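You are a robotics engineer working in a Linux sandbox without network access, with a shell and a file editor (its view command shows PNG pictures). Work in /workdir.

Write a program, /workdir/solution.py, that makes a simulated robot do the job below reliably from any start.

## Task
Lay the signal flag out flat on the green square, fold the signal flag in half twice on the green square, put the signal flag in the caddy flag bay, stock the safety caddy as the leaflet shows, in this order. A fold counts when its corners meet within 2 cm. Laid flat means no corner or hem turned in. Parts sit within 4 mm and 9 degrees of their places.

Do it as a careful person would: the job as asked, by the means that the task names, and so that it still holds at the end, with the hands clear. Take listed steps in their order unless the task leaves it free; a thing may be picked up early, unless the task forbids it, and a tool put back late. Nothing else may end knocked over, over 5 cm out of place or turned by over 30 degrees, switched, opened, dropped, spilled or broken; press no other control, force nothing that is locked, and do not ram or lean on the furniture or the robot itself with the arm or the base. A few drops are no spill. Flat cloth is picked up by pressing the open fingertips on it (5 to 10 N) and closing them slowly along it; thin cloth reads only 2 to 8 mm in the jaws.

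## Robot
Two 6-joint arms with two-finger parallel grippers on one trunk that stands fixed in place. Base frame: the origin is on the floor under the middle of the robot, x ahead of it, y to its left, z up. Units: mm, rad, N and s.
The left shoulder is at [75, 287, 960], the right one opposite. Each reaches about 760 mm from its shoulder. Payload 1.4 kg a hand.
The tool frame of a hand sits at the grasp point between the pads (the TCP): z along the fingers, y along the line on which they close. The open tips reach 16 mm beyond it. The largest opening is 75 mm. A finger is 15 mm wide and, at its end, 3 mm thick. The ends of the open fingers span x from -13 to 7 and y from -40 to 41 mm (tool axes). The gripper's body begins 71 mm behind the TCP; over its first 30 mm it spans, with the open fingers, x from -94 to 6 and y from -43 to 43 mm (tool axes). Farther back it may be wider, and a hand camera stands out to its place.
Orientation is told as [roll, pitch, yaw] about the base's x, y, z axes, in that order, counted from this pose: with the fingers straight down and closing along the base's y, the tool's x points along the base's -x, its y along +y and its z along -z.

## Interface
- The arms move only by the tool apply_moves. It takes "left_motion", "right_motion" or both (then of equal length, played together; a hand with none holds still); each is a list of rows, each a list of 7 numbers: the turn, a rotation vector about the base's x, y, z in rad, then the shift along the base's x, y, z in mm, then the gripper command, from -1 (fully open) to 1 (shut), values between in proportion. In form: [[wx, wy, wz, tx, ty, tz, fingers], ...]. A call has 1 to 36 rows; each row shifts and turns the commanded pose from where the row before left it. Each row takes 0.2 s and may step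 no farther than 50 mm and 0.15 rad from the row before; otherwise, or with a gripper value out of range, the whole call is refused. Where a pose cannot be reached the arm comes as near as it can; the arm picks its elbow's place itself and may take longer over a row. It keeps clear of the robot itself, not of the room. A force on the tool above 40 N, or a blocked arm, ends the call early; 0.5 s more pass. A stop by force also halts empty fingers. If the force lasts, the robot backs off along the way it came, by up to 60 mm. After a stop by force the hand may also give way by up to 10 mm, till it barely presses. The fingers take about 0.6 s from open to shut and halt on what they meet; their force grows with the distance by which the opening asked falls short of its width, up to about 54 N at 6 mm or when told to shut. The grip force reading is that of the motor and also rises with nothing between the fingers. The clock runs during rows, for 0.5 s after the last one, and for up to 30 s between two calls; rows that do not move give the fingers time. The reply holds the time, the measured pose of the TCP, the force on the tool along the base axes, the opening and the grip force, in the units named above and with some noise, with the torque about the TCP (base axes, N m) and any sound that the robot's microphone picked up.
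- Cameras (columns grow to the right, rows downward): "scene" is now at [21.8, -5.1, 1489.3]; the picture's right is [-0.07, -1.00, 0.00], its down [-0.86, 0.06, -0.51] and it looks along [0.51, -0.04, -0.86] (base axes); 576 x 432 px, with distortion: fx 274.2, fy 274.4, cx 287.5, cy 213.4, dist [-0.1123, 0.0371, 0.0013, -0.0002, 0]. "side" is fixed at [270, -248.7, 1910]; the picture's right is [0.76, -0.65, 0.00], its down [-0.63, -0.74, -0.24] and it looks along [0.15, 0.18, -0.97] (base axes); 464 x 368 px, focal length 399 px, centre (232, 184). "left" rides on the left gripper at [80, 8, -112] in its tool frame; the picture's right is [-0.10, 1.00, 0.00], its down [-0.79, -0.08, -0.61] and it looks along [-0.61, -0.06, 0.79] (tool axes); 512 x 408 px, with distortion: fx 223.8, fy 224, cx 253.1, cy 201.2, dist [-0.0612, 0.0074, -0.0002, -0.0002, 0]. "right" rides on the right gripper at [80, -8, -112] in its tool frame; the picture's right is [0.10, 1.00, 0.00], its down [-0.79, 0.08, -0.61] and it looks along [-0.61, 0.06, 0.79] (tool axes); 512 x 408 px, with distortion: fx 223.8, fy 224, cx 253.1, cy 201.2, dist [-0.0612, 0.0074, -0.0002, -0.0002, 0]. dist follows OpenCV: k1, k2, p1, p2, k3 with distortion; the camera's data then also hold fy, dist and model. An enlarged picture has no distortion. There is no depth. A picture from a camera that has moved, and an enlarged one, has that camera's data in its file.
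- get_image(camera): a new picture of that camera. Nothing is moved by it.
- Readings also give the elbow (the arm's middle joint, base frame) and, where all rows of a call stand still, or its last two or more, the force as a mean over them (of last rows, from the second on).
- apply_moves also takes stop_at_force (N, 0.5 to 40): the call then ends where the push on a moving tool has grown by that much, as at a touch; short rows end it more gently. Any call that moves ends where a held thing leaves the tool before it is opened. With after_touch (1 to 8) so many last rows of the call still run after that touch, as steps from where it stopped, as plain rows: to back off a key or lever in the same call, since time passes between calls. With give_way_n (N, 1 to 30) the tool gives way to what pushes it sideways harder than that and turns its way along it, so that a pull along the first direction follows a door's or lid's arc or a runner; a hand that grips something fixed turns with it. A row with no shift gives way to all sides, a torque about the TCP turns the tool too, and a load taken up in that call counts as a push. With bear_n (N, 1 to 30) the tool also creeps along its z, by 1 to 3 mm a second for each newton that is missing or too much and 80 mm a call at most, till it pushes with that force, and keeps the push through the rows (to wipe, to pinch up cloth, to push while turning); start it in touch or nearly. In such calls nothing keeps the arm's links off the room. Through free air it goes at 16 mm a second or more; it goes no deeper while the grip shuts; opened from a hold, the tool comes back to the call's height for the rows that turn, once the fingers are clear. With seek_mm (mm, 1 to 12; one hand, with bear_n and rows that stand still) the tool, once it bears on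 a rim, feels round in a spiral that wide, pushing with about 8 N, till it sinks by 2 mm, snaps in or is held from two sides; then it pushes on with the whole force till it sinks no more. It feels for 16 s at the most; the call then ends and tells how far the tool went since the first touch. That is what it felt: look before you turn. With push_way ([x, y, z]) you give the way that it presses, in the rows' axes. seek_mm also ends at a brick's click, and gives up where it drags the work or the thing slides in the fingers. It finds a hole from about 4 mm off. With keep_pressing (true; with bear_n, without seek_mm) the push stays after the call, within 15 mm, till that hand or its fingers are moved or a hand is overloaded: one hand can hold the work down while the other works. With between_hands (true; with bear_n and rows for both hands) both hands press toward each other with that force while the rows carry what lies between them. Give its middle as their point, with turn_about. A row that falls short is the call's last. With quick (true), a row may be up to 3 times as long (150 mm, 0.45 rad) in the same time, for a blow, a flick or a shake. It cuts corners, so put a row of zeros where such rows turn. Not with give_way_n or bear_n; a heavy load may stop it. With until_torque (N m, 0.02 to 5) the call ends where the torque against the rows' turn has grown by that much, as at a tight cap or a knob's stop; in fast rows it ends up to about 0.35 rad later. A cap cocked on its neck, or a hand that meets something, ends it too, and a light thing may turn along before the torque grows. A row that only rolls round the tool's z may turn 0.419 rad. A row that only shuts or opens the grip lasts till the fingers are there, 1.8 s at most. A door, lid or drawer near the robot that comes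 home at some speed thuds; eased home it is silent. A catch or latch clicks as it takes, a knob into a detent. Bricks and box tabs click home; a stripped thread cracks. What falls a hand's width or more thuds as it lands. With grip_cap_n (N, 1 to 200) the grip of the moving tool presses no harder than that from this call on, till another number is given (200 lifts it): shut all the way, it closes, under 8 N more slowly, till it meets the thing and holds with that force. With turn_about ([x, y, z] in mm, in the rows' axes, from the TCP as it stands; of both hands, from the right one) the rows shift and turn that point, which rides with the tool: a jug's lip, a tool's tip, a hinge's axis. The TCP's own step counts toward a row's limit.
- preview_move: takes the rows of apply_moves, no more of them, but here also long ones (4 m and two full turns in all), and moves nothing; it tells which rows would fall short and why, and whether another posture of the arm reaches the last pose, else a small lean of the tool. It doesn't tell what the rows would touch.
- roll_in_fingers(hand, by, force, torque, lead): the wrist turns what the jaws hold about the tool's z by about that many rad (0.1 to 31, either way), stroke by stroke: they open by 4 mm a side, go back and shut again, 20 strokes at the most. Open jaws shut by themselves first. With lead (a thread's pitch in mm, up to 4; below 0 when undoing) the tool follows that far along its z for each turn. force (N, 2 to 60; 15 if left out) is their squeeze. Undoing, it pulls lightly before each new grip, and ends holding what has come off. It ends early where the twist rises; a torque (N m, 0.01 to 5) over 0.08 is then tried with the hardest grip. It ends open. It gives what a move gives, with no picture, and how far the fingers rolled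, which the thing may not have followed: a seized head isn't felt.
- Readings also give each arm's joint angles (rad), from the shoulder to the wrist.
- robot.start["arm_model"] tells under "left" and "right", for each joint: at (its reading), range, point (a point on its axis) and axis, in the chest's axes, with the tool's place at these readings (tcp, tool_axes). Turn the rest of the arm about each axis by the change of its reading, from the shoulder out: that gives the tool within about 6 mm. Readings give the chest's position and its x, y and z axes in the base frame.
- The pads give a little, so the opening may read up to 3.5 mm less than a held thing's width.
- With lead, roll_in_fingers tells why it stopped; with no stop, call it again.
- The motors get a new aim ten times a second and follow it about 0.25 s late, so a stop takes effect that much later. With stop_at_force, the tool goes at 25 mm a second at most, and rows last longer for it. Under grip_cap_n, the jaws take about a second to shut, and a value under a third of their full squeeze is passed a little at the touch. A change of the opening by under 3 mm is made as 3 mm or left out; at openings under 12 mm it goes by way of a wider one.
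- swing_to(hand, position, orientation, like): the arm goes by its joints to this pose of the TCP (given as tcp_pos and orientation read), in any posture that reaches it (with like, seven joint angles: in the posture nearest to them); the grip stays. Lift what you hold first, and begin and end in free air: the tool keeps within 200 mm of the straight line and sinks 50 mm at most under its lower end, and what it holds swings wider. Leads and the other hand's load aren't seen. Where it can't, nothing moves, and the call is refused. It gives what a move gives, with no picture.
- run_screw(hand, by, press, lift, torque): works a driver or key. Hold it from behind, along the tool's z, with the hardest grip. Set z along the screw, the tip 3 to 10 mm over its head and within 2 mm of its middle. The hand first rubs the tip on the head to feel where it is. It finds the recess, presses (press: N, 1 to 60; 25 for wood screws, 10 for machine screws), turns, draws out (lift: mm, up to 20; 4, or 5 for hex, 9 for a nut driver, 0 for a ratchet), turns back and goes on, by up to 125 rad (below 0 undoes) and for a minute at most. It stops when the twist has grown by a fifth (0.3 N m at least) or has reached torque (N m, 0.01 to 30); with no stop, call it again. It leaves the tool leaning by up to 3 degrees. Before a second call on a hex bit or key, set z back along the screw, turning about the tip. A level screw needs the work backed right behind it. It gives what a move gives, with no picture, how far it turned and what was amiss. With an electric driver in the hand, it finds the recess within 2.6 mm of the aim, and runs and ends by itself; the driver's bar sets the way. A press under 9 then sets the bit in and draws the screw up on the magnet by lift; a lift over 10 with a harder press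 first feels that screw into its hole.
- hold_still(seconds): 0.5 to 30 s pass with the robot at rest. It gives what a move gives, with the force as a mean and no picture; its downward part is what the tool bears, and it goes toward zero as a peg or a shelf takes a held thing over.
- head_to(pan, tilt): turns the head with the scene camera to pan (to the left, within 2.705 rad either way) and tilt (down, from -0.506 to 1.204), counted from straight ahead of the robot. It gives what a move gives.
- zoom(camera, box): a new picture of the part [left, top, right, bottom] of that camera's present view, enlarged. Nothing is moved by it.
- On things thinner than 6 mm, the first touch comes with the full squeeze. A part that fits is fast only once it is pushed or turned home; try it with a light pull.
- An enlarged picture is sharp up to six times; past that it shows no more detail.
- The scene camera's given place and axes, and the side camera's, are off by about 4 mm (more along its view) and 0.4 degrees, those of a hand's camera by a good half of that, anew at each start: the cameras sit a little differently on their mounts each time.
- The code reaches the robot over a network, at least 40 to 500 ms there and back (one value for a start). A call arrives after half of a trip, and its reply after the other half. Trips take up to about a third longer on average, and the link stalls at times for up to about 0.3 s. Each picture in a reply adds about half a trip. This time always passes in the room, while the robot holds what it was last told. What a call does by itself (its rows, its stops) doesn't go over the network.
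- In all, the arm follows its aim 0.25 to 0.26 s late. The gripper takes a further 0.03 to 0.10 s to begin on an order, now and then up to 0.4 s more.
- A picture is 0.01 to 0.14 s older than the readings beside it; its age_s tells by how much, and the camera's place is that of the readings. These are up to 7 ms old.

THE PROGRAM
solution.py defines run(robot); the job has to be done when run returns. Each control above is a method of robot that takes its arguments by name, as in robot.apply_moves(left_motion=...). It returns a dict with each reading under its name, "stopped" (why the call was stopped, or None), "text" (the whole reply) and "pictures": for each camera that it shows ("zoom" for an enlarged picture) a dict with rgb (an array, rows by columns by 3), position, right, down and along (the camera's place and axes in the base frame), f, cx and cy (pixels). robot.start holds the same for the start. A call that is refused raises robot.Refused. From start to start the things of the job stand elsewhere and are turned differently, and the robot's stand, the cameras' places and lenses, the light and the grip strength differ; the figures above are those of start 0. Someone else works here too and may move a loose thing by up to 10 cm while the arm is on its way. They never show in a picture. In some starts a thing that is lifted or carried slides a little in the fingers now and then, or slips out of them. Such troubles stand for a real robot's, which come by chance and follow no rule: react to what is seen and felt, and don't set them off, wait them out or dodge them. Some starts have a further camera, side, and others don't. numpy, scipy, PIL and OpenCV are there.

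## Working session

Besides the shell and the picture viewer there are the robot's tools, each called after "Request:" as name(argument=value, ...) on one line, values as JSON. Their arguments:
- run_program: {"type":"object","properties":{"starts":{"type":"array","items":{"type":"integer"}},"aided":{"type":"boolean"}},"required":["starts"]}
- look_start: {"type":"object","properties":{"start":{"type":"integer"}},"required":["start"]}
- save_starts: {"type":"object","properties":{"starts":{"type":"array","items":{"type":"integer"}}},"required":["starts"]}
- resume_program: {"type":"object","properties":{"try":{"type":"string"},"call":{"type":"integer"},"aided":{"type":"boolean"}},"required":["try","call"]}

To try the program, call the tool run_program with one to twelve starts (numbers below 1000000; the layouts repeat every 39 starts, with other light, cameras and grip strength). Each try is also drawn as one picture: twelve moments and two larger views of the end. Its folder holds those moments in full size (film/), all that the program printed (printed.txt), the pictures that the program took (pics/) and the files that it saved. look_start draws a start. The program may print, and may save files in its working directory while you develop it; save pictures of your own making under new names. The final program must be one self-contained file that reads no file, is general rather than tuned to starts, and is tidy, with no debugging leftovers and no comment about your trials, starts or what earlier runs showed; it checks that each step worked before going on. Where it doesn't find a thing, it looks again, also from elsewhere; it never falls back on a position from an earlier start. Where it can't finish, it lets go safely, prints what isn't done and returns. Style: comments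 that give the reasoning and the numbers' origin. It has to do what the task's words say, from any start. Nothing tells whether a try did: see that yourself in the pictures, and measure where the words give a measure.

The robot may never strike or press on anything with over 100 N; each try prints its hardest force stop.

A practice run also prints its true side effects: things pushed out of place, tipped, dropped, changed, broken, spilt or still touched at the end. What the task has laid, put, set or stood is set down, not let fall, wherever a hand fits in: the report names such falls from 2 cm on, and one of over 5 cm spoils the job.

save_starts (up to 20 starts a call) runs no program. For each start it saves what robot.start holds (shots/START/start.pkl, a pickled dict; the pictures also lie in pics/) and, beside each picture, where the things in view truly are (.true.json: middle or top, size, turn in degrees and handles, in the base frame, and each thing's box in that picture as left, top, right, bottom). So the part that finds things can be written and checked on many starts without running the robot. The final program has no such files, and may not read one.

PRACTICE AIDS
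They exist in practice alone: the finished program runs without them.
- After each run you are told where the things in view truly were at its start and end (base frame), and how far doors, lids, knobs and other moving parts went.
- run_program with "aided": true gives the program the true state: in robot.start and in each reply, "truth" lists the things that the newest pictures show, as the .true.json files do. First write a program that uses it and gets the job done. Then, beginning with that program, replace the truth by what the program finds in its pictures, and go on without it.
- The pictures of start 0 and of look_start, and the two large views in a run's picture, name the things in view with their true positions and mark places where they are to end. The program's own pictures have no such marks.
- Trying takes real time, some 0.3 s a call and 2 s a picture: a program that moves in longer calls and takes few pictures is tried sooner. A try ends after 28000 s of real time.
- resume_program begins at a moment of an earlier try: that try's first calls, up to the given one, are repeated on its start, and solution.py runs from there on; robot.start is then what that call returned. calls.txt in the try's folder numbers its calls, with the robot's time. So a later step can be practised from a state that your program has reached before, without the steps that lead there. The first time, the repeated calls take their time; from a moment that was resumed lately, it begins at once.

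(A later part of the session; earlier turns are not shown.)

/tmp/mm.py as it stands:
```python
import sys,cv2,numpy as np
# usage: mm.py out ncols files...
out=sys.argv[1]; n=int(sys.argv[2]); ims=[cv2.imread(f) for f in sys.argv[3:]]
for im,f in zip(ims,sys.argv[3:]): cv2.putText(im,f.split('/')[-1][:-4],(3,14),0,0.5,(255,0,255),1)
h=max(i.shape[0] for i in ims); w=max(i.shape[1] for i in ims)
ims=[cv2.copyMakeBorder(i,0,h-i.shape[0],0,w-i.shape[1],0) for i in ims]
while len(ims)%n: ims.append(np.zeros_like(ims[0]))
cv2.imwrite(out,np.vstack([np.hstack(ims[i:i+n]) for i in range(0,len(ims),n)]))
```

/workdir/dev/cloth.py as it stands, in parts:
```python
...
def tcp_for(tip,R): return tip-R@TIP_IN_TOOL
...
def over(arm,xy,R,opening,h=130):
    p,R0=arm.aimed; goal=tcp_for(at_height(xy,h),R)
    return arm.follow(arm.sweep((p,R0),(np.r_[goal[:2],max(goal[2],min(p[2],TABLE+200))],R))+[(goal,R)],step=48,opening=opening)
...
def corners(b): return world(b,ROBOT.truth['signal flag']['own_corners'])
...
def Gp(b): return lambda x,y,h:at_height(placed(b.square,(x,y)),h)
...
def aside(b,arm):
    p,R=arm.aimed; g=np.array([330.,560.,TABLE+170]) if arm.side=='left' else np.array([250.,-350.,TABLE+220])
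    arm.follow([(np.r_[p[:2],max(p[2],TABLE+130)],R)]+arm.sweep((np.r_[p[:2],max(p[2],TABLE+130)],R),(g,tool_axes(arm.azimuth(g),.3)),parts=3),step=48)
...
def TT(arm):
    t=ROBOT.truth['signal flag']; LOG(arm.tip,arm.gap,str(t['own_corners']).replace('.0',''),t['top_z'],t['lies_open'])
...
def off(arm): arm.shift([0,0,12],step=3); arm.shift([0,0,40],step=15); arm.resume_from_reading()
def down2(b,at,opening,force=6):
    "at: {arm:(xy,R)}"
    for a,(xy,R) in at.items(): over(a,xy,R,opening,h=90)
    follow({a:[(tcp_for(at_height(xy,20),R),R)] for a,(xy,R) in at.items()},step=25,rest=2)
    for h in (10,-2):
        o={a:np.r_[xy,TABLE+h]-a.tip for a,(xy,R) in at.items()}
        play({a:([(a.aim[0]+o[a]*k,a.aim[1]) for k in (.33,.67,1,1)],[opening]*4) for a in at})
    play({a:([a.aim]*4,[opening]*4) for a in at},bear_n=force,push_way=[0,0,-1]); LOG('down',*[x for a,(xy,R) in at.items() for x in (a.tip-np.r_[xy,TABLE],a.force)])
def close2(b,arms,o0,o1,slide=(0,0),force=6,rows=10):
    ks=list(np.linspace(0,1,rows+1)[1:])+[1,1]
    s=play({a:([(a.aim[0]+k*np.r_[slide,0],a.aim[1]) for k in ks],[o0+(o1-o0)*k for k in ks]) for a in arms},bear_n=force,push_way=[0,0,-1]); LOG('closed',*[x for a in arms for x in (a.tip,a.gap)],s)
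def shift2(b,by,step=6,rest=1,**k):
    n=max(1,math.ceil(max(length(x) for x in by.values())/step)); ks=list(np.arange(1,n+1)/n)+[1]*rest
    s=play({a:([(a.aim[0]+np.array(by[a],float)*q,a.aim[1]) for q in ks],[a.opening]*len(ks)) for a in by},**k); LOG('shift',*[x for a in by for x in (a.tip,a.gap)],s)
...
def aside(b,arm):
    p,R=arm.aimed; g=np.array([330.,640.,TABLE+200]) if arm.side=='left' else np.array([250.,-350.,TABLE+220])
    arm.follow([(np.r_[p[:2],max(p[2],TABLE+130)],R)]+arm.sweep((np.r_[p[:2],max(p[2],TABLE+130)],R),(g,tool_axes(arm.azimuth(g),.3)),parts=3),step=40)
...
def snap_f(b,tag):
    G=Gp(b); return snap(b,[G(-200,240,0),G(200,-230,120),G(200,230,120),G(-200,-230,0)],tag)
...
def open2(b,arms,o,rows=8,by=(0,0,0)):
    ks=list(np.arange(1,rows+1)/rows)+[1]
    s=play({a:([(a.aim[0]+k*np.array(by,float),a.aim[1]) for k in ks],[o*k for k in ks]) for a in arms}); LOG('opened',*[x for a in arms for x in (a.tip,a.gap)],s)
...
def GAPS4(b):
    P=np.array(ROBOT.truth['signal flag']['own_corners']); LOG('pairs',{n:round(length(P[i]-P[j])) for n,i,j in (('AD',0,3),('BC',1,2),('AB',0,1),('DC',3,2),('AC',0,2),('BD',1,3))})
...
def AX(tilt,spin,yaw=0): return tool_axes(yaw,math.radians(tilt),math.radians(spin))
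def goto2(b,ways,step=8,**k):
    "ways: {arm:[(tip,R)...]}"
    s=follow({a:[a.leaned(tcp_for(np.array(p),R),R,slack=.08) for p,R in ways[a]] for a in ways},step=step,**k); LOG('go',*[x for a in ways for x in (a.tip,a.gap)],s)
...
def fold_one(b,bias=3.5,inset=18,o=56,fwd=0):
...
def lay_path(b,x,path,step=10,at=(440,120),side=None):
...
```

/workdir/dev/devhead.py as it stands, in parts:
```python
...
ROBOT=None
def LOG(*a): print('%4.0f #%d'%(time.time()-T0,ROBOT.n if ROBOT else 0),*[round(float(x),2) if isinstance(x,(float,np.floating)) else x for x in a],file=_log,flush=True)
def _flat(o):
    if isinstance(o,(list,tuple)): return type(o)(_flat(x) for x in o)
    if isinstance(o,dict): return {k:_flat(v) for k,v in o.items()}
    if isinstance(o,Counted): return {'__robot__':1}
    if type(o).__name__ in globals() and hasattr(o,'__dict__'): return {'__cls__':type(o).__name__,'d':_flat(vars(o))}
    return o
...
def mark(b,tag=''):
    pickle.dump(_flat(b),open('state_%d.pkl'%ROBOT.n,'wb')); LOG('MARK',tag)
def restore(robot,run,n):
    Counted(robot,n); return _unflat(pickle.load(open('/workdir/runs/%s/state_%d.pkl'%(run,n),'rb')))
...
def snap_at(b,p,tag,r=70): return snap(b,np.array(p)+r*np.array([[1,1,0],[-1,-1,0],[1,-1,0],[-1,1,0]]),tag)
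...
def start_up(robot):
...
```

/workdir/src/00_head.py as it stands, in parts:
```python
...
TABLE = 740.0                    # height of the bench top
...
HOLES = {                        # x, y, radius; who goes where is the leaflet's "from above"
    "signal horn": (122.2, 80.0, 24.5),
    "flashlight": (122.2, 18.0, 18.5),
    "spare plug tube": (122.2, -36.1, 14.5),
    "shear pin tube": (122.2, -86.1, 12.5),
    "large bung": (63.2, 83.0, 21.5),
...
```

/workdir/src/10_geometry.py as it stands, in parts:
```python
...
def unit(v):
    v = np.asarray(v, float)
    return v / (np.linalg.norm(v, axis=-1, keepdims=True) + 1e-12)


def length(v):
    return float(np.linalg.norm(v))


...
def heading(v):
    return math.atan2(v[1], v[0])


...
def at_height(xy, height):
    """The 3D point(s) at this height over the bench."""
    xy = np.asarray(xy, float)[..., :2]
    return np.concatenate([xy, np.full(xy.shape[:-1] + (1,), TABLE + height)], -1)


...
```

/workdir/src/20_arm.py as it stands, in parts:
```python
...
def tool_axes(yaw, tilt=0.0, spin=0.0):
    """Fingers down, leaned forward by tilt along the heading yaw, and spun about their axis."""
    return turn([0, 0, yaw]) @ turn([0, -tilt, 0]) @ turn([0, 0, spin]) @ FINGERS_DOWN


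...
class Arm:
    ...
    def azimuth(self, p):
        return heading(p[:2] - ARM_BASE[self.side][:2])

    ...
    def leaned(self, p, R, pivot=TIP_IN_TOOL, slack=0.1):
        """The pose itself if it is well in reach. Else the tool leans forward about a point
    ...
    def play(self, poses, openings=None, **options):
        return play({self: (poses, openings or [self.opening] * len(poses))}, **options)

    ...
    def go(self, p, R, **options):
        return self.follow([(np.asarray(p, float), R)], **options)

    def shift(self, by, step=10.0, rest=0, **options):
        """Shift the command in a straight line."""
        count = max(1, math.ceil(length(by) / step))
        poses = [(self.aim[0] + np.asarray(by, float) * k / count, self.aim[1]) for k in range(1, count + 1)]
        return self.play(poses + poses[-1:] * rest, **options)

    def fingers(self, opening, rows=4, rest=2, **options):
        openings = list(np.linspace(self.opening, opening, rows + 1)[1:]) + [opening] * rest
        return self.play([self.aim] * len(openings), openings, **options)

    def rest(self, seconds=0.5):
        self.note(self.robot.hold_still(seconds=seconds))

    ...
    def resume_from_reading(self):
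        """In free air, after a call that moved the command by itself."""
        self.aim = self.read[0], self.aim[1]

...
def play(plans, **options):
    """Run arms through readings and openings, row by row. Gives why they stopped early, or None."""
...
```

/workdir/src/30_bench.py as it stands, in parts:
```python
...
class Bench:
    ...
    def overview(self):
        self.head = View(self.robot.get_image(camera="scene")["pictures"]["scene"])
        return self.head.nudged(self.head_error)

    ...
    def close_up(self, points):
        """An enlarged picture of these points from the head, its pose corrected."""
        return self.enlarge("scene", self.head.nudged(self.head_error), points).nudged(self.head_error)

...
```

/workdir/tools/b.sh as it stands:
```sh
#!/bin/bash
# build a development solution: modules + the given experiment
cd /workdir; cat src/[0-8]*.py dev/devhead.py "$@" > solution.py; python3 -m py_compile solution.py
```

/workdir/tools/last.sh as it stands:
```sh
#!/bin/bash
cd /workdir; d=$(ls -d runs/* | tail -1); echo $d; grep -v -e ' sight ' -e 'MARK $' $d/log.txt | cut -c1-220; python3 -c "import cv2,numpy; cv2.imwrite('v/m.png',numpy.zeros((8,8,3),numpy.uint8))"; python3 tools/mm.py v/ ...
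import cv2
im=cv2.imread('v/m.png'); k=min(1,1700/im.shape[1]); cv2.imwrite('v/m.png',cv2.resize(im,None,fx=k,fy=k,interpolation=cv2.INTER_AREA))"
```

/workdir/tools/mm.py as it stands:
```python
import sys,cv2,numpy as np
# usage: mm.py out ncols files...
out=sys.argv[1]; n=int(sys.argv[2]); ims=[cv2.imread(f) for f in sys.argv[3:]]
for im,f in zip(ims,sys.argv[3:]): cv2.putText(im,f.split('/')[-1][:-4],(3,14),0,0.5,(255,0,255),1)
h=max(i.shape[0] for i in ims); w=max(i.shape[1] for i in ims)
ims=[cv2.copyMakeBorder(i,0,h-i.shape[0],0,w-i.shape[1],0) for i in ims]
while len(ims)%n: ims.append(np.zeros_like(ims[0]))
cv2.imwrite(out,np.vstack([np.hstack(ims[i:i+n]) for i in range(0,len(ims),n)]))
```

```bash
cd /workdir; cat >> dev/cloth.py <<'E'
def fold_two(b,by=0,inside=12,path=None,pics=False,width=None):
    L=b.left; A,B,C,D=corners(b); v=unit((B+C)-(A+D)); u=np.array([-v[1],v[0]]); yaw=heading(u)
    mid=(A+B+C+D)/4-by*v; c=mid-(140-inside-6)*u if width is None else mid-width*u; LOG('mid',mid,c)
    down2(b,{L:(c,AX(0,0,yaw))},72,6)
    close2(b,(L,),72,19,rows=12,force=6); L.play([L.aim],[0]); LOG('gap',L.gap); TT(L)
    shift2(b,{L:[0,0,22]},step=5); L.resume_from_reading(); goto2(b,{L:[(at_height(c,32),AX(0,0,yaw))]})
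    open2(b,(L,),72,rows=6); snap_f(b,'open'); mark(b,'open'); m=c+52*u
    goto2(b,{L:[(at_height(m,32),AX(0,0,yaw))]}); L.shift(at_height(m,8)-L.tip,step=6,rest=1); LOG(L.tip)
    L.fingers(19,rows=8,rest=0); L.play([L.aim],[0]); LOG('gap',L.gap); TT(L); mark(b,'regrip')
    lay_path(b,m[0],path or ([(m[1],90),(m[1],180)],[(300,190),(400,190)],[(360,160),(300,140),(220,115),(140,80),(90,50,0,5),(55,20,0,5)]))
E
cat > dev/e97.py <<'E'
def run(robot):
    b=restore(robot,'075_start0',260); L,R=b.left,b.right
    if not fold_one(b,bias=-2): return
    fold_two(b,by=14)
E
tools/b.sh dev/cloth.py dev/e97.py
```

```text
(no output)
```

Request:
resume_program(try="075_start0", call=260, aided=true)

```text
start 0: the program crashed; ended at 553 s after 0 calls; force stops 0; side effects: none; picture: runs/109_start0/film.png
truly, at the start (base frame, mm): signal flag middle [485.0, 176.0, 743.0], its own corners [[326.0, 320.0, 740.0], [334.0, 25.0, 740.0], [550.0, 239.0, 741.0], [629.0, 351.0, 740.0]], 74% lying open; green square top [485.0, 215.0, 740.0], turned -90.0 degrees; caddy flag bay top [437.0, -135.0, 744.0], turned -90.0 degrees; signal horn middle [485.0, -342.0, 804.0], turned 43.0 degrees; flashlight middle [572.0, -547.0, 797.0], turned 57.0 degrees; spare plug tube middle [487.0, -420.0, 790.0], turned -137.0 degrees; shear pin tube middle [365.0, -455.0, 775.0], turned -53.0 degrees; large bung middle [425.0, -474.0, 782.0], turned 18.0 degrees; medium bung middle [553.0, -440.0, 776.0], turned -125.0 degrees; small bung middle [420.0, -359.0, 770.0], turned -109.0 degrees; patch tub middle [360.0, -324.0, 778.0], turned -177.0 degrees; safety caddy middle [500.0, -135.0, 760.0], turned -90.0 degrees
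truly, at the end (base frame, mm): signal flag middle [469.0, 204.0, 741.0], its own corners [[325.0, 398.0, 740.0], [314.0, 24.0, 740.0], [605.0, 7.0, 740.0], [629.0, 385.0, 740.0]], 100% lying open; green square top [485.0, 215.0, 740.0], turned -90.0 degrees; caddy flag bay top [437.0, -135.0, 744.0], turned -90.0 degrees; signal horn middle [485.0, -342.0, 804.0], turned 43.0 degrees; flashlight middle [572.0, -547.0, 797.0], turned 57.0 degrees; spare plug tube middle [487.0, -420.0, 790.0], turned -137.0 degrees; shear pin tube middle [365.0, -455.0, 775.0], turned -53.0 degrees; large bung middle [425.0, -474.0, 782.0], turned 18.0 degrees; medium bung middle [553.0, -440.0, 776.0], turned -125.0 degrees; small bung middle [420.0, -359.0, 770.0], turned -109.0 degrees; patch tub middle [360.0, -324.0, 778.0], turned -177.0 degrees
Traceback (most recent call last):
  File "solution.py", line 1361, in run
    if not fold_one(b,bias=-2): return
           ~~~~~~~~^^^^^^^^^^^
  File "solution.py", line 1280, in fold_one
    A,B,C,D,u,v=flag_axes(b); yaw=heading(u)
                ~~~~~~~~~^^^
  File "solution.py", line 939, in flag_axes
    A,B,C,D=corners(b); u=unit(D-A); return A,B,C,D,u,np.array([u[1],-u[0]])
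            ~~~~~~~^^^
  File "solution.py", line 863, in corners
    def corners(b): return world(b,ROBOT.truth['signal flag']['own_corners'])
                                   ~~~~~~~~~~~^^^^^^^^^^^^^^^
KeyError: 'signal flag'
```

```bash
cd /workdir; tools/last.sh 3; nproc
```

```text
runs/109_start0
2[ WARN:0@0.007] global loadsave.cpp:275 findDecoder imread_('runs/109_start0/s[0-9]*.png'): can't open/read file: check file path/integrity
Traceback (most recent call last):
  File "/workdir/tools/mm.py", line 5, in <module>
    h=max(i.shape[0] for i in ims); w=max(i.shape[1] for i in ims)
  File "/workdir/tools/mm.py", line 5, in <genexpr>
    h=max(i.shape[0] for i in ims); w=max(i.shape[1] for i in ims)
          ^^^^^^^
AttributeError: 'NoneType' object has no attribute 'shape'
```

View /workdir/v/m.png

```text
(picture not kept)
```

```bash
cd /workdir; cat > dev/e97.py <<'E'
def run(robot):
    b=restore(robot,'075_start0',260); L,R=b.left,b.right; b.overview()
    if not fold_one(b,bias=-2): return
    fold_two(b,by=14)
E
tools/b.sh dev/cloth.py dev/e97.py
```

```text
(no output)
```

Request:
resume_program(try="075_start0", call=260, aided=true)

```text
start 0: the program ran to its end; ended at 665 s after 43 calls; force stops 0; side effects: none; picture: runs/110_start0/film.png
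truly, at the start (base frame, mm): signal flag middle [485.0, 176.0, 743.0], its own corners [[326.0, 320.0, 740.0], [334.0, 25.0, 740.0], [550.0, 239.0, 741.0], [629.0, 351.0, 740.0]], 74% lying open; green square top [485.0, 215.0, 740.0], turned -90.0 degrees; caddy flag bay top [437.0, -135.0, 744.0], turned -90.0 degrees; signal horn middle [485.0, -342.0, 804.0], turned 43.0 degrees; flashlight middle [572.0, -547.0, 797.0], turned 57.0 degrees; spare plug tube middle [487.0, -420.0, 790.0], turned -137.0 degrees; shear pin tube middle [365.0, -455.0, 775.0], turned -53.0 degrees; large bung middle [425.0, -474.0, 782.0], turned 18.0 degrees; medium bung middle [553.0, -440.0, 776.0], turned -125.0 degrees; small bung middle [420.0, -359.0, 770.0], turned -109.0 degrees; patch tub middle [360.0, -324.0, 778.0], turned -177.0 degrees; safety caddy middle [500.0, -135.0, 760.0], turned -90.0 degrees
truly, at the end (base frame, mm): signal flag middle [425.0, 99.0, 744.0], its own corners [[487.0, 179.0, 742.0], [470.0, 209.0, 740.0], [500.0, 199.0, 740.0], [481.0, 182.0, 743.0]], 26% lying open; green square top [485.0, 215.0, 740.0], turned -90.0 degrees; caddy flag bay top [437.0, -135.0, 744.0], turned -90.0 degrees; signal horn middle [485.0, -342.0, 804.0], turned 43.0 degrees; flashlight middle [572.0, -547.0, 797.0], turned 57.0 degrees; spare plug tube middle [487.0, -420.0, 790.0], turned -137.0 degrees; shear pin tube middle [365.0, -455.0, 775.0], turned -53.0 degrees; large bung middle [425.0, -474.0, 782.0], turned 18.0 degrees; medium bung middle [553.0, -440.0, 776.0], turned -125.0 degrees; small bung middle [420.0, -359.0, 770.0], turned -109.0 degrees; patch tub middle [360.0, -324.0, 778.0], turned -177.0 degrees; safety caddy middle [500.0,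 -135.0, 760.0], turned -90.0 degrees
```

```bash
cd /workdir; tools/last.sh 3
```

```text
runs/110_start0
  13 #267 down [ 1.2   0.16 -5.41] [-2.02  0.24  7.01] [-0.9  -1.15 -0.9 ] [-3.95 -2.91  6.59]
  24 #268 closed [466.36 374.52 734.87] 17.9 [452.91  35.66 738.95] 17.8 None
  36 #269 1.8 1.8
  42 #270 shift [469.04 374.98 748.52] 1.8 [452.93  35.59 749.2 ] 1.8 None
  42 #270 MARK up
 100 #272 go [375.14 379.16 751.38] 1.8 [363.4   39.1  756.46] 1.8 None
 111 #273 opened [375.5  380.23 751.91] 29.6 [362.9   38.36 755.29] 29.6 None
 119 #274 shift [347.79 382.83 813.84] 29.6 [334.57  40.85 813.94] 29.6 None
 125 #277 snap one [[513,385,740],[470,12,740],[488,14,740],[507,391,741]] 761.0 0.47
 125 #277 AD [ 6. -6. -1.] 9 BC [-18.  -2.   0.] 18
 125 #277 MARK one
 125 #277 mid [489.07 216.75] [367.4  225.79]
 150 #282 down [-1.57  0.08 -3.8 ] [-0.29  0.44  8.79]
 182 #283 closed [365.03 225.   736.71] 17.8 None
 188 #284 gap 1.9
 188 #284 [364.92 225.11 736.49] 1.9 [[478, 375, 740], [445, 33, 740], [460, 32, 740], [469, 379, 741]] 774.0 0.41
 199 #285 shift [365.86 225.21 753.24] 1.9 None
 207 #286 go [368.24 226.08 771.8 ] 1.9 None
 217 #287 opened [368.3  225.97 773.35] 72.0 None
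 218 #288 snap open [[485,362,740],[444,40,740],[460,37,740],[476,367,741]] 784.0 0.4
 218 #288 MARK open
 219 #289 go [422.01 220.56 774.63] 72.0 None
 222 #290 [417.5  223.4  749.37]
 233 #292 gap 2.1
 233 #292 [418.55 224.14 747.62] 2.1 [[490, 349, 740], [445, 51, 740], [463, 49, 740], [483, 353, 740]] 785.0 0.36
 233 #292 MARK regrip
 256 #293 go [422.81 222.41 917.76] 2.1 None
 258 #294 snap t0 [[482,211,778],[467,200,747],[489,182,752],[482,232,780]] 954.0 0.06
 270 #295 go [422.18 399.05 931.21] 2.1 None
 272 #296 snap t1 [[492,395,795],[477,385,763],[499,368,768],[490,413,797]] 969.0 0.06
 329 #298 go [417.64  59.13 764.23] 2.1 None
 332 #299 snap t2 [[487,181,742],[469,210,740],[498,199,740],[482,184,743]] 802.0 0.2
 349 #300 opened [421.4   55.24 763.93] 30.1 None
 361 #301 shift [420.29  45.33 829.12] 30.1 None
 372 #303 snap end [[487,179,742],[470,209,740],[500,199,740],[481,182,743]] 757.0 0.26
 372 #303 pairs {'AD': 7, 'BC': 32, 'AB': 35, 'DC': 26, 'AC': 24, 'BD': 29}
 372 #303 MARK e
```

View /workdir/v/m.png

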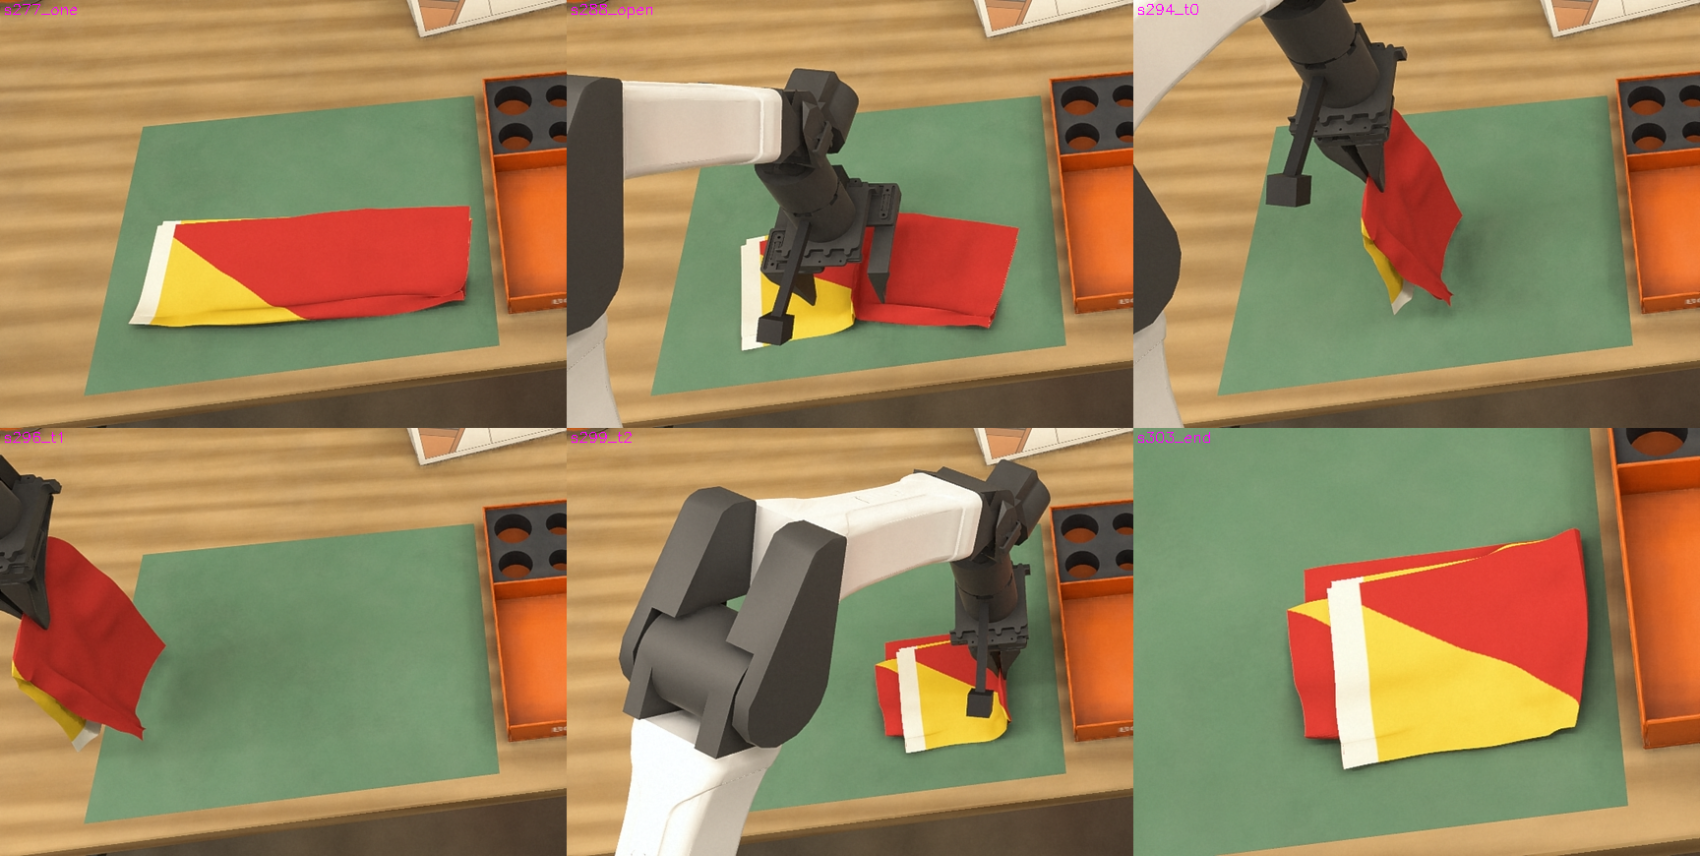

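```bash
cd /workdir; cat >> dev/cloth.py <<'E'
def nudge_top(b,arm,a,by,force=3,R=None,step=2.5):
    a=np.array(a,float); by=np.array(by,float); R=tool_axes(arm.azimuth(a)) if R is None else R; R=arm.leaned(tcp_for(at_height(a,0),R),R,slack=.14)[1]
    down2(b,{arm:(a,R)},0,force); t0=arm.tip; n=math.ceil(length(by)/step)
    arm.play([(arm.aim[0]+np.r_[by,0]*k/n,arm.aim[1]) for k in list(range(1,n+1))+[n]],bear_n=force,push_way=[0,0,-1]); LOG('moved',arm.tip-t0,arm.force); off(arm)
E
cat > dev/e98.py <<'E'
def run(robot):
    b=restore(robot,'110_start0',303); L,R=b.left,b.right; b.overview(); GAPS4(b)
    A,B,C,D=corners(b)
    nudge_top(b,L,(A+D)/2+[-55,-25],[2,24]); aside(b,L); snap_at(b,[440,120,TABLE],'one',r=130); GAPS4(b); mark(b)
    A,B,C,D=corners(b)
    nudge_top(b,L,(A+D)/2+[-25,-20],(B+C-A-D)/2); aside(b,L); snap_at(b,[440,120,TABLE],'two',r=130); GAPS4(b); mark(b)
E
tools/b.sh dev/cloth.py dev/e98.py
```

```text
(no output)
```

Request:
resume_program(try="110_start0", call=303, aided=true)

```text
start 0: the program ran to its end; ended at 706 s after 21 calls; force stops 0; side effects: none; picture: runs/111_start0/film.png
truly, at the start (base frame, mm): signal flag middle [485.0, 176.0, 743.0], its own corners [[326.0, 320.0, 740.0], [334.0, 25.0, 740.0], [550.0, 239.0, 741.0], [629.0, 351.0, 740.0]], 74% lying open; green square top [485.0, 215.0, 740.0], turned -90.0 degrees; caddy flag bay top [437.0, -135.0, 744.0], turned -90.0 degrees; signal horn middle [485.0, -342.0, 804.0], turned 43.0 degrees; flashlight middle [572.0, -547.0, 797.0], turned 57.0 degrees; spare plug tube middle [487.0, -420.0, 790.0], turned -137.0 degrees; shear pin tube middle [365.0, -455.0, 775.0], turned -53.0 degrees; large bung middle [425.0, -474.0,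 782.0], turned 18.0 degrees; medium bung middle [553.0, -440.0, 776.0], turned -125.0 degrees; small bung middle [420.0, -359.0, 770.0], turned -109.0 degrees; patch tub middle [360.0, -324.0, 778.0], turned -177.0 degrees; safety caddy middle [500.0, -135.0, 760.0], turned -90.0 degrees
truly, at the end (base frame, mm): signal flag middle [424.0, 136.0, 743.0], its own corners [[485.0, 217.0, 743.0], [467.0, 246.0, 740.0], [497.0, 236.0, 740.0], [480.0, 219.0, 743.0]], 26% lying open; green square top [485.0, 215.0, 740.0], turned -90.0 degrees; caddy flag bay top [437.0, -135.0, 744.0], turned -90.0 degrees; signal horn middle [485.0, -342.0, 804.0], turned 43.0 degrees; flashlight middle [572.0, -547.0, 797.0], turned 57.0 degrees; spare plug tube middle [487.0, -420.0, 790.0], turned -137.0 degrees; shear pin tube middle [365.0, -455.0, 775.0], turned -53.0 degrees; large bung middle [425.0, -474.0, 782.0], turned 18.0 degrees; medium bung middle [553.0, -440.0, 776.0], turned -125.0 degrees; small bung middle [420.0, -359.0, 770.0], turned -109.0 degrees; patch tub middle [360.0, -324.0, 778.0], turned -177.0 degrees; safety caddy middle [500.0, -135.0, 760.0], turned -90.0 degrees
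```

```bash
cd /workdir; tools/last.sh 3
```

```text
runs/111_start0
 419 #304 pairs {'AD': 7, 'BC': 32, 'AB': 35, 'DC': 26, 'AC': 24, 'BD': 29}
 446 #309 down [-1.06  0.68 -2.82] [-1.45  0.14  4.47]
 461 #310 moved [-0.63 19.89  0.41] [ 0.9 -3.2  4. ]
 475 #314 snap one [[487,199,743],[470,228,740],[500,218,740],[482,201,743]] 758.0 0.26
 475 #314 pairs {'AD': 5, 'BC': 32, 'AB': 34, 'DC': 25, 'AC': 23, 'BD': 30}
 492 #319 down [ 0.41  0.55 -3.16] [-2.46  0.91  4.35]
 509 #320 moved [-1.73 18.84  0.58] [ 2.3 -2.1  4.9]
 526 #324 snap two [[485,217,743],[467,246,740],[497,236,740],[480,219,743]] 758.0 0.26
 526 #324 pairs {'AD': 5, 'BC': 32, 'AB': 34, 'DC': 24, 'AC': 23, 'BD': 30}
```

View /workdir/v/m.png

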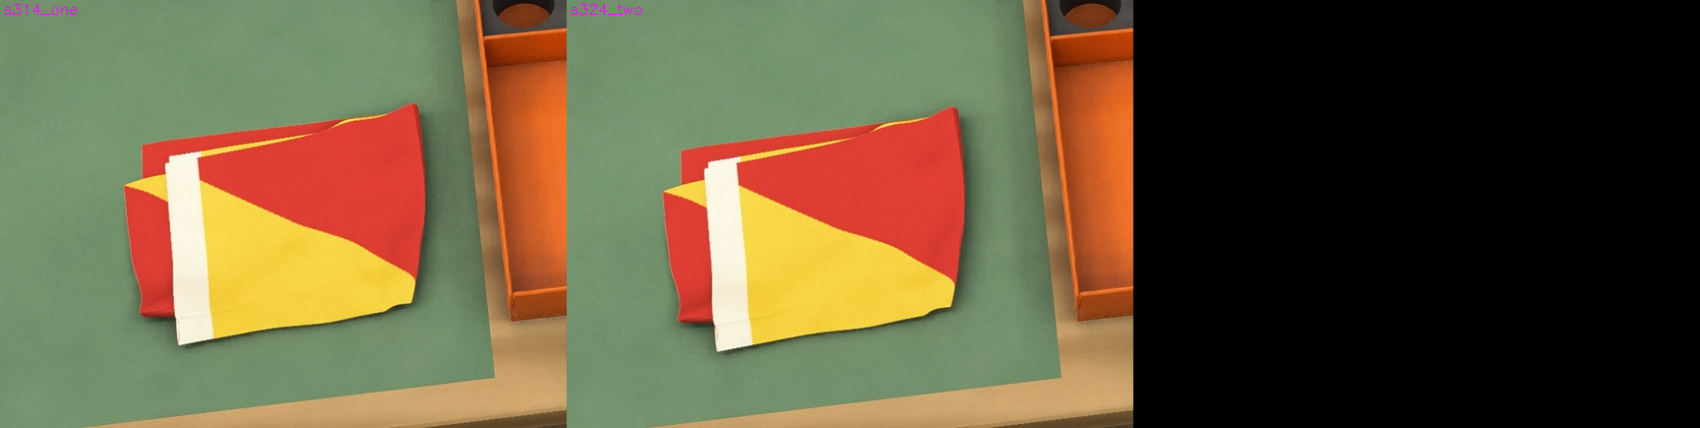

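```bash
cd /workdir; cat > dev/e99.py <<'E'
def run(robot):
    b=start_up(robot); LOG('calibrated'); D={}
    D['wide']=b.overview(); G=Gp(b)
    D['square']=b.close_up([G(i*215,j*270,0) for i in (-1,1) for j in (-1,1)])
    mark(b,'ready')
    robot=ROBOT; robot.head_to(pan=-0.75,tilt=0.95); b.left.rest(); D['wide2']=b.overview()
    T=dict(ROBOT.truth); P=np.array([T[k]['middle'] for k in HOLES if k in T])
    D['parts']=b.close_up(np.vstack([P+[40,40,70],P-[40,40,50]]))
    for k in HOLES:
        if k in T: p=np.array(T[k]['middle']); D[k]=b.close_up([p+[45,45,70],p-[45,45,70],p+[45,-45,0],p-[45,-45,0]])
    D['truth']=dict(ROBOT.truth); D['bench']=b; pickle.dump(_flat(D),open('data.pkl','wb')); LOG('done')
E
tools/b.sh dev/cloth.py dev/e99.py
```

```text
(no output)
```

Request:
run_program(starts=[1,2,3,4,5,6], aided=true)

```text
start 1: the program crashed; ended at 67 s after 42 calls; force stops 0; side effects: none; picture: runs/112_start1/film.png
truly, at the start (base frame, mm): signal flag middle [489.0, 249.0, 743.0], its own corners [[344.0, 408.0, 740.0], [324.0, 111.0, 740.0], [559.0, 306.0, 741.0], [649.0, 409.0, 740.0]], 73% lying open; green square top [435.0, 265.0, 740.0], turned -90.0 degrees; caddy flag bay top [387.0, -85.0, 744.0], turned -90.0 degrees; signal horn middle [485.0, -509.0, 804.0], turned 178.0 degrees; flashlight middle [275.0, -406.0, 797.0], turned 103.0 degrees; spare plug tube middle [461.0, -387.0, 790.0], turned 80.0 degrees; shear pin tube middle [460.0, -247.0, 775.0], turned -164.0 degrees; large bung middle [327.0, -320.0, 782.0], turned -122.0 degrees; medium bung middle [579.0, -302.0, 776.0], turned 136.0 degrees; small bung middle [466.0, -294.0, 770.0], turned 91.0 degrees; patch tub middle [374.0, -451.0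, 778.0], turned 118.0 degrees; safety caddy middle [450.0, -85.0, 760.0], turned -90.0 degrees
truly, at the end (base frame, mm): signal flag middle [489.0, 249.0, 743.0], its own corners [[344.0, 408.0, 740.0], [324.0, 111.0, 740.0], [559.0, 306.0, 741.0], [649.0, 409.0, 740.0]], 73% lying open; green square top [435.0, 265.0, 740.0], turned -90.0 degrees; caddy flag bay top [387.0, -85.0, 744.0], turned -90.0 degrees; signal horn middle [485.0, -509.0, 804.0], turned 178.0 degrees; flashlight middle [275.0, -406.0, 797.0], turned 103.0 degrees; spare plug tube middle [461.0, -387.0, 790.0], turned 80.0 degrees; shear pin tube middle [460.0, -247.0, 775.0], turned -164.0 degrees; large bung middle [327.0, -320.0, 782.0], turned -122.0 degrees; medium bung middle [579.0, -302.0, 776.0], turned 136.0 degrees; small bung middle [466.0, -294.0, 770.0], turned 91.0 degrees; patch tub middle [374.0, -451.0, 778.0], turned 118.0 degrees
Traceback (most recent call last):
  File "solution.py", line 1369, in run
    T=dict(ROBOT.truth); P=np.array([T[k]['middle'] for k in HOLES if k in T])
                                     ~~~~^^^^^^^^^^
KeyError: 'middle'

start 2: the program crashed; ended at 70 s after 42 calls; force stops 0; side effects: none; picture: runs/112_start2/film.png
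truly, at the start (base frame, mm): signal flag middle [428.0, 57.0, 743.0], its own corners [[264.0, 194.0, 740.0], [284.0, -101.0, 740.0], [491.0, 122.0, 741.0], [566.0, 237.0, 740.0]], 74% lying open; green square top [385.0, 65.0, 740.0], turned -90.0 degrees; caddy flag bay top [337.0, -285.0, 744.0], turned -90.0 degrees; signal horn middle [250.0, -458.0, 804.0], turned -14.0 degrees; flashlight middle [541.0, -605.0, 797.0], turned -105.0 degrees; spare plug tube middle [340.0, -595.0, 790.0], turned -40.0 degrees; shear pin tube middle [330.0, -531.0, 775.0], turned -87.0 degrees; large bung middle [409.0, -502.0, 782.0], turned 150.0 degrees; medium bung middle [264.0, -550.0, 776.0], turned -42.0 degrees; small bung middle [307.0, -648.0, 770.0], turned -138.0 degrees; patch tub middle [590.0, -459.0, 778.0], turned -33.0 degrees; safety caddy middle [400.0, -285.0, 760.0], turned -90.0 degrees
truly, at the end (base frame, mm): signal flag middle [428.0, 57.0, 743.0], its own corners [[264.0, 194.0, 740.0], [284.0, -101.0, 740.0], [491.0, 122.0, 741.0], [566.0, 237.0, 740.0]], 74% lying open; green square top [385.0, 65.0, 740.0], turned -90.0 degrees; caddy flag bay top [337.0, -285.0, 744.0], turned -90.0 degrees; signal horn middle [250.0, -458.0, 804.0], turned -14.0 degrees; flashlight middle [541.0, -605.0, 797.0], turned -105.0 degrees; spare plug tube middle [340.0, -595.0, 790.0], turned -40.0 degrees; shear pin tube middle [330.0, -531.0, 775.0], turned -87.0 degrees; large bung middle [409.0, -502.0, 782.0], turned 150.0 degrees; medium bung middle [264.0, -550.0, 776.0], turned -42.0 degrees; small bung middle [307.0, -648.0, 770.0], turned -138.0 degrees; patch tub middle [590.0, -459.0, 778.0], turned -33.0 degrees
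Traceback (most recent call last):
  File "solution.py", line 1369, in run
    T=dict(ROBOT.truth); P=np.array([T[k]['middle'] for k in HOLES if k in T])
                                     ~~~~^^^^^^^^^^
KeyError: 'middle'

start 3: the program crashed; ended at 38 s after 21 calls; force stops 0; side effects: none; picture: runs/112_start3/film.png
truly, at the start (base frame, mm): signal flag middle [406.0, 226.0, 743.0], its own corners [[251.0, 374.0, 740.0], [252.0, 78.0, 740.0], [474.0, 287.0, 741.0], [555.0, 397.0, 740.0]], 74% lying open; green square top [385.0, 165.0, 740.0], turned -90.0 degrees; caddy flag bay top [337.0, -185.0, 744.0], turned -90.0 degrees; signal horn middle [493.0, -414.0, 804.0], turned 88.0 degrees; flashlight middle [448.0, -586.0, 797.0], turned -145.0 degrees; spare plug tube middle [548.0, -353.0, 790.0], turned 94.0 degrees; shear pin tube middle [284.0, -476.0, 775.0], turned -75.0 degrees; large bung middle [541.0, -500.0, 782.0], turned 78.0 degrees; medium bung middle [476.0, -497.0, 776.0], turned 87.0 degrees; small bung middle [401.0, -454.0, 770.0], turned -171.0 degrees; patch tub middle [411.0, -380.0, 778.0], turned 134.0 degrees; safety caddy middle [400.0, -185.0, 760.0], turned -90.0 degrees
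truly, at the end (base frame, mm): signal flag middle [406.0, 226.0, 743.0], its own corners [[251.0, 374.0, 740.0], [252.0, 78.0, 740.0], [474.0, 287.0, 741.0], [555.0, 397.0, 740.0]], 74% lying open; green square top [385.0, 165.0, 740.0], turned -90.0 degrees; caddy flag bay top [337.0, -185.0, 744.0], turned -90.0 degrees; signal horn middle [493.0, -414.0, 804.0], turned 88.0 degrees; flashlight middle [448.0, -586.0, 797.0], turned -145.0 degrees; spare plug tube middle [548.0, -353.0, 790.0], turned 94.0 degrees; shear pin tube middle [284.0, -476.0, 775.0], turned -75.0 degrees; large bung middle [541.0, -500.0, 782.0], turned 78.0 degrees; medium bung middle [476.0, -497.0, 776.0], turned 87.0 degrees; small bung middle [401.0, -454.0, 770.0], turned -171.0 degrees; patch tub middle [411.0, -380.0, 778.0], turned 134.0 degrees; safety caddy middle [400.0, -185.0, 760.0], turned -90.0 degrees
Traceback (most recent call last):
  File "solution.py", line 1364, in run
    b=start_up(robot); LOG('calibrated'); D={}
  File "solution.py", line 831, in start_up
    b.calibrate(L,[(G(-60,-100),230,0),(G(30,-220),200,0),(G(-150,-200),150,.6),(G(-150,130),160,-.7),(G(60,-150),130,-.3),(G(-40,-330),150,0),(G(-100,0),220,0)])
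    ~~~~~~~~~~~^^^^^^^^^^^^^^^^^^^^^^^^^^^^^^^^^^^^^^^^^^^^^^^^^^^^^^^^^^^^^^^^^^^^^^^^^^^^^^^^^^^^^^^^^^^^^^^^^^^^^^^^^^^^^^^^^^^^^^^^^^^^^^^^^^^^^^^^^^^^^^^^^^^
  File "solution.py", line 774, in calibrate
    raise Failed(f"the {arm.side} hand's camera could not make out the bench")
<run_path>.Failed: the left hand's camera could not make out the bench

start 4: the program crashed; ended at 68 s after 42 calls; force stops 0; side effects: none; picture: runs/112_start4/film.png
truly, at the start (base frame, mm): signal flag middle [405.0, 248.0, 743.0], its own corners [[246.0, 393.0, 740.0], [254.0, 97.0, 740.0], [471.0, 311.0, 741.0], [550.0, 422.0, 740.0]], 74% lying open; green square top [385.0, 215.0, 740.0], turned -90.0 degrees; caddy flag bay top [337.0, -135.0, 744.0], turned -90.0 degrees; signal horn middle [478.0, -419.0, 804.0], turned -173.0 degrees; flashlight middle [479.0, -318.0, 797.0], turned -49.0 degrees; spare plug tube middle [236.0, -500.0, 790.0], turned 112.0 degrees; shear pin tube middle [384.0, -419.0, 775.0], turned 0.0 degrees; large bung middle [574.0, -480.0, 782.0], turned -177.0 degrees; medium bung middle [289.0, -308.0, 776.0], turned 157.0 degrees; small bung middle [307.0, -451.0, 770.0], turned -119.0 degrees; patch tub middle [355.0, -307.0, 778.0], turned 51.0 degrees; safety caddy middle [400.0, -135.0, 760.0], turned -90.0 degrees
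truly, at the end (base frame, mm): signal flag middle [405.0, 248.0, 743.0], its own corners [[246.0, 393.0, 740.0], [254.0, 97.0, 740.0], [471.0, 311.0, 741.0], [550.0, 422.0, 740.0]], 74% lying open; green square top [385.0, 215.0, 740.0], turned -90.0 degrees; caddy flag bay top [337.0, -135.0, 744.0], turned -90.0 degrees; signal horn middle [478.0, -419.0, 804.0], turned -173.0 degrees; flashlight middle [479.0, -318.0, 797.0], turned -49.0 degrees; spare plug tube middle [236.0, -500.0, 790.0], turned 112.0 degrees; shear pin tube middle [384.0, -419.0, 775.0], turned 0.0 degrees; large bung middle [574.0, -480.0, 782.0], turned -177.0 degrees; medium bung middle [289.0, -308.0, 776.0], turned 157.0 degrees; small bung middle [307.0, -451.0, 770.0], turned -119.0 degrees; patch tub middle [355.0, -307.0, 778.0], turned 51.0 degrees
Traceback (most recent call last):
  File "solution.py", line 1369, in run
    T=dict(ROBOT.truth); P=np.array([T[k]['middle'] for k in HOLES if k in T])
                                     ~~~~^^^^^^^^^^
KeyError: 'middle'

start 5: the program crashed; ended at 73 s after 42 calls; force stops 0; side effects: none; picture: runs/112_start5/film.png
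truly, at the start (base frame, mm): signal flag middle [524.0, 188.0, 743.0], its own corners [[407.0, 367.0, 740.0], [340.0, 80.0, 740.0], [604.0, 232.0, 741.0], [708.0, 321.0, 740.0]], 74% lying open; green square top [485.0, 165.0, 740.0], turned -90.0 degrees; caddy flag bay top [437.0, -185.0, 744.0], turned -90.0 degrees; signal horn middle [344.0, -497.0, 804.0], turned -89.0 degrees; flashlight middle [675.0, -384.0, 797.0], turned -139.0 degrees; spare plug tube middle [553.0, -406.0, 790.0], turned -67.0 degrees; shear pin tube middle [603.0, -505.0, 775.0], turned 167.0 degrees; large bung middle [472.0, -405.0, 782.0], turned -118.0 degrees; medium bung middle [529.0, -502.0, 776.0], turned 10.0 degrees; small bung middle [347.0, -372.0, 770.0], turned 57.0 degrees; patch tub middle [699.0, -532.0, 778.0], turned 63.0 degrees; safety caddy middle [500.0, -185.0, 760.0], turned -90.0 degrees
truly, at the end (base frame, mm): signal flag middle [524.0, 188.0, 743.0], its own corners [[407.0, 367.0, 740.0], [340.0, 80.0, 740.0], [604.0, 232.0, 741.0], [708.0, 321.0, 740.0]], 74% lying open; green square top [485.0, 165.0, 740.0], turned -90.0 degrees; caddy flag bay top [437.0, -185.0, 744.0], turned -90.0 degrees; signal horn middle [344.0, -497.0, 804.0], turned -89.0 degrees; flashlight middle [675.0, -384.0, 797.0], turned -139.0 degrees; spare plug tube middle [553.0, -406.0, 790.0], turned -67.0 degrees; shear pin tube middle [603.0, -505.0, 775.0], turned 167.0 degrees; large bung middle [472.0, -405.0, 782.0], turned -118.0 degrees; medium bung middle [529.0, -502.0, 776.0], turned 10.0 degrees; small bung middle [347.0, -372.0, 770.0], turned 57.0 degrees; patch tub middle [699.0, -532.0, 778.0], turned 63.0 degrees
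Traceback (most recent call last):
  File "solution.py", line 1369, in run
    T=dict(ROBOT.truth); P=np.array([T[k]['middle'] for k in HOLES if k in T])
                                     ~~~~^^^^^^^^^^
KeyError: 'middle'

start 6: the program crashed; ended at 66 s after 42 calls; force stops 0; side effects: none; picture: runs/112_start6/film.png
truly, at the start (base frame, mm): signal flag middle [449.0, 106.0, 743.0], its own corners [[302.0, 263.0, 740.0], [287.0, -33.0, 740.0], [520.0, 163.0, 741.0], [607.0, 268.0, 740.0]], 74% lying open; green square top [435.0, 115.0, 740.0], turned -90.0 degrees; caddy flag bay top [387.0, -235.0, 744.0], turned -90.0 degrees; signal horn middle [546.0, -601.0, 804.0], turned 3.0 degrees; flashlight middle [245.0, -379.0, 797.0], turned -29.0 degrees; spare plug tube middle [536.0, -460.0, 790.0], turned -33.0 degrees; shear pin tube middle [303.0, -458.0, 775.0], turned -100.0 degrees; large bung middle [566.0, -530.0, 782.0], turned 43.0 degrees; medium bung middle [330.0, -405.0, 776.0], turned -78.0 degrees; small bung middle [456.0, -439.0, 770.0], turned 122.0 degrees; patch tub middle [369.0, -501.0, 778.0], turned 18.0 degrees; safety caddy middle [450.0, -235.0, 760.0], turned -90.0 degrees
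truly, at the end (base frame, mm): signal flag middle [449.0, 106.0, 743.0], its own corners [[302.0, 263.0, 740.0], [287.0, -33.0, 740.0], [520.0, 163.0, 741.0], [607.0, 268.0, 740.0]], 74% lying open; green square top [435.0, 115.0, 740.0], turned -90.0 degrees; caddy flag bay top [387.0, -235.0, 744.0], turned -90.0 degrees; signal horn middle [546.0, -601.0, 804.0], turned 3.0 degrees; flashlight middle [245.0, -379.0, 797.0], turned -29.0 degrees; spare plug tube middle [536.0, -460.0, 790.0], turned -33.0 degrees; shear pin tube middle [303.0, -458.0, 775.0], turned -100.0 degrees; large bung middle [566.0, -530.0, 782.0], turned 43.0 degrees; medium bung middle [330.0, -405.0, 776.0], turned -78.0 degrees; small bung middle [456.0, -439.0, 770.0], turned 122.0 degrees; patch tub middle [369.0, -501.0, 778.0], turned 18.0 degrees
Traceback (most recent call last):
  File "solution.py", line 1369, in run
    T=dict(ROBOT.truth); P=np.array([T[k]['middle'] for k in HOLES if k in T])
                                     ~~~~^^^^^^^^^^
KeyError: 'middle'
```

```bash
cd /workdir; for d in $(ls -d runs/* | tail -6); do echo $d $(stat -c %y $d/log.txt | cut -c12-19); grep -v ' sight ' $d/log.txt | tr '\n' ';'; echo; done
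```

```text
runs/112_start1 12:28:22
  64 #37 calibrated;  65 #39 MARK ready;
runs/112_start2 12:28:29
  67 #37 calibrated;  68 #39 MARK ready;
runs/112_start3 12:27:55

runs/112_start4 12:28:25
  65 #37 calibrated;  66 #39 MARK ready;
runs/112_start5 12:28:30
  66 #37 calibrated;  68 #39 MARK ready;
runs/112_start6 12:28:17
  61 #37 calibrated;  63 #39 MARK ready;
```

```bash
cd /workdir; cat runs/112_start3/log.txt | cut -c1-200; ls runs/112_start3/pics; python3 tools/mm.py v/a.png 4 runs/112_start3/pics/*left.png; cat >> dev/cloth.py <<'E'
def hover_to(arm,xy,h,R,opening):
    over(arm,xy,R,opening,h=70); arm.go(tcp_for(at_height(xy,h+22),R),R,step=25,rest=2)
    for hh in (h+10,h): arm.shift(at_height(xy,hh)-arm.tip,step=4,rest=1)
def roll(b,arm,a,by,h,opening=60,spin=90,step=3):
    a=np.array(a,float); by=np.array(by,float); R=AX(0,spin); hover_to(arm,a,h,R,opening); t0=arm.tip
    for k in (.5,1,1): arm.shift(at_height(a+by*k,h)-arm.tip,step=step,rest=1)
    LOG('rolled',t0,arm.tip); TT(arm); off(arm)
E
cat > dev/e100.py <<'E'
def run(robot):
    b=restore(robot,'110_start0',303); L,R=b.left,b.right; b.overview(); GAPS4(b)
    for k,(y,by,h) in enumerate(((45,24,5),(55,24,2),(75,-24,3),(65,-24,3))):
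        roll(b,L,(425,y),(0,by),h); aside(b,L); snap_at(b,[440,120,TABLE],'r%d'%k,r=130); GAPS4(b); mark(b)
E
tools/b.sh dev/cloth.py dev/e100.py
```

```text
  17 #9 sight left [334.49  60.81 972.03] 93 102 [ 0.53  1.13 -2.02] [ 0.12 -5.13 -2.56] [2.29 3.8  1.2 ]
  20 #11 sight left [416.06 -63.42 944.19] 249 267 [ 1.64  0.57 -0.59] [ 7.38  1.36 -2.19] [0.67 0.37 0.21]
  24 #13 sight left [241.89 -43.99 889.21] 58 58 [ 1.89 -0.41  0.32] [ 0.05  0.93 -4.47] [1.29 1.94 3.19]
  27 #15 sight left [238.27 288.42 902.4 ] 46 46 [ 0.11 -0.34  1.24] [ 0.43 -0.12  0.03] [ 4.46  5.73 14.84]
  30 #17 sight left [451.17   4.9  871.65] 118 118 [ 2.11  0.4  -0.16] [-0.6  -0.1  -2.68] [1.41 0.54 0.89]
  33 #19 sight left [ 347.65 -172.42  898.08] 252 288 [ 3.76 -0.49 -0.04] [ 0.73 -2.13 -6.73] [0.27 0.28 0.19]
  37 #21 sight left [290.01 158.39 958.48] 117 117 [ 0.49 -0.39 -0.82] [ 0.26 -0.96 -0.4 ] [3.59 0.83 0.46]
000_left.json
000_left.png
000_right.json
000_right.png
000_scene.json
000_scene.png
000_side.json
000_side.png
006_scene.json
006_scene.png
007_zoom.json
007_zoom.png
008_zoom.json
008_zoom.png
011_left.json
011_left.png
013_left.json
013_left.png
016_left.json
016_left.png
018_left.json
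018_left.png
021_left.json
021_left.png
023_left.json
023_left.png
026_left.json
026_left.png
```

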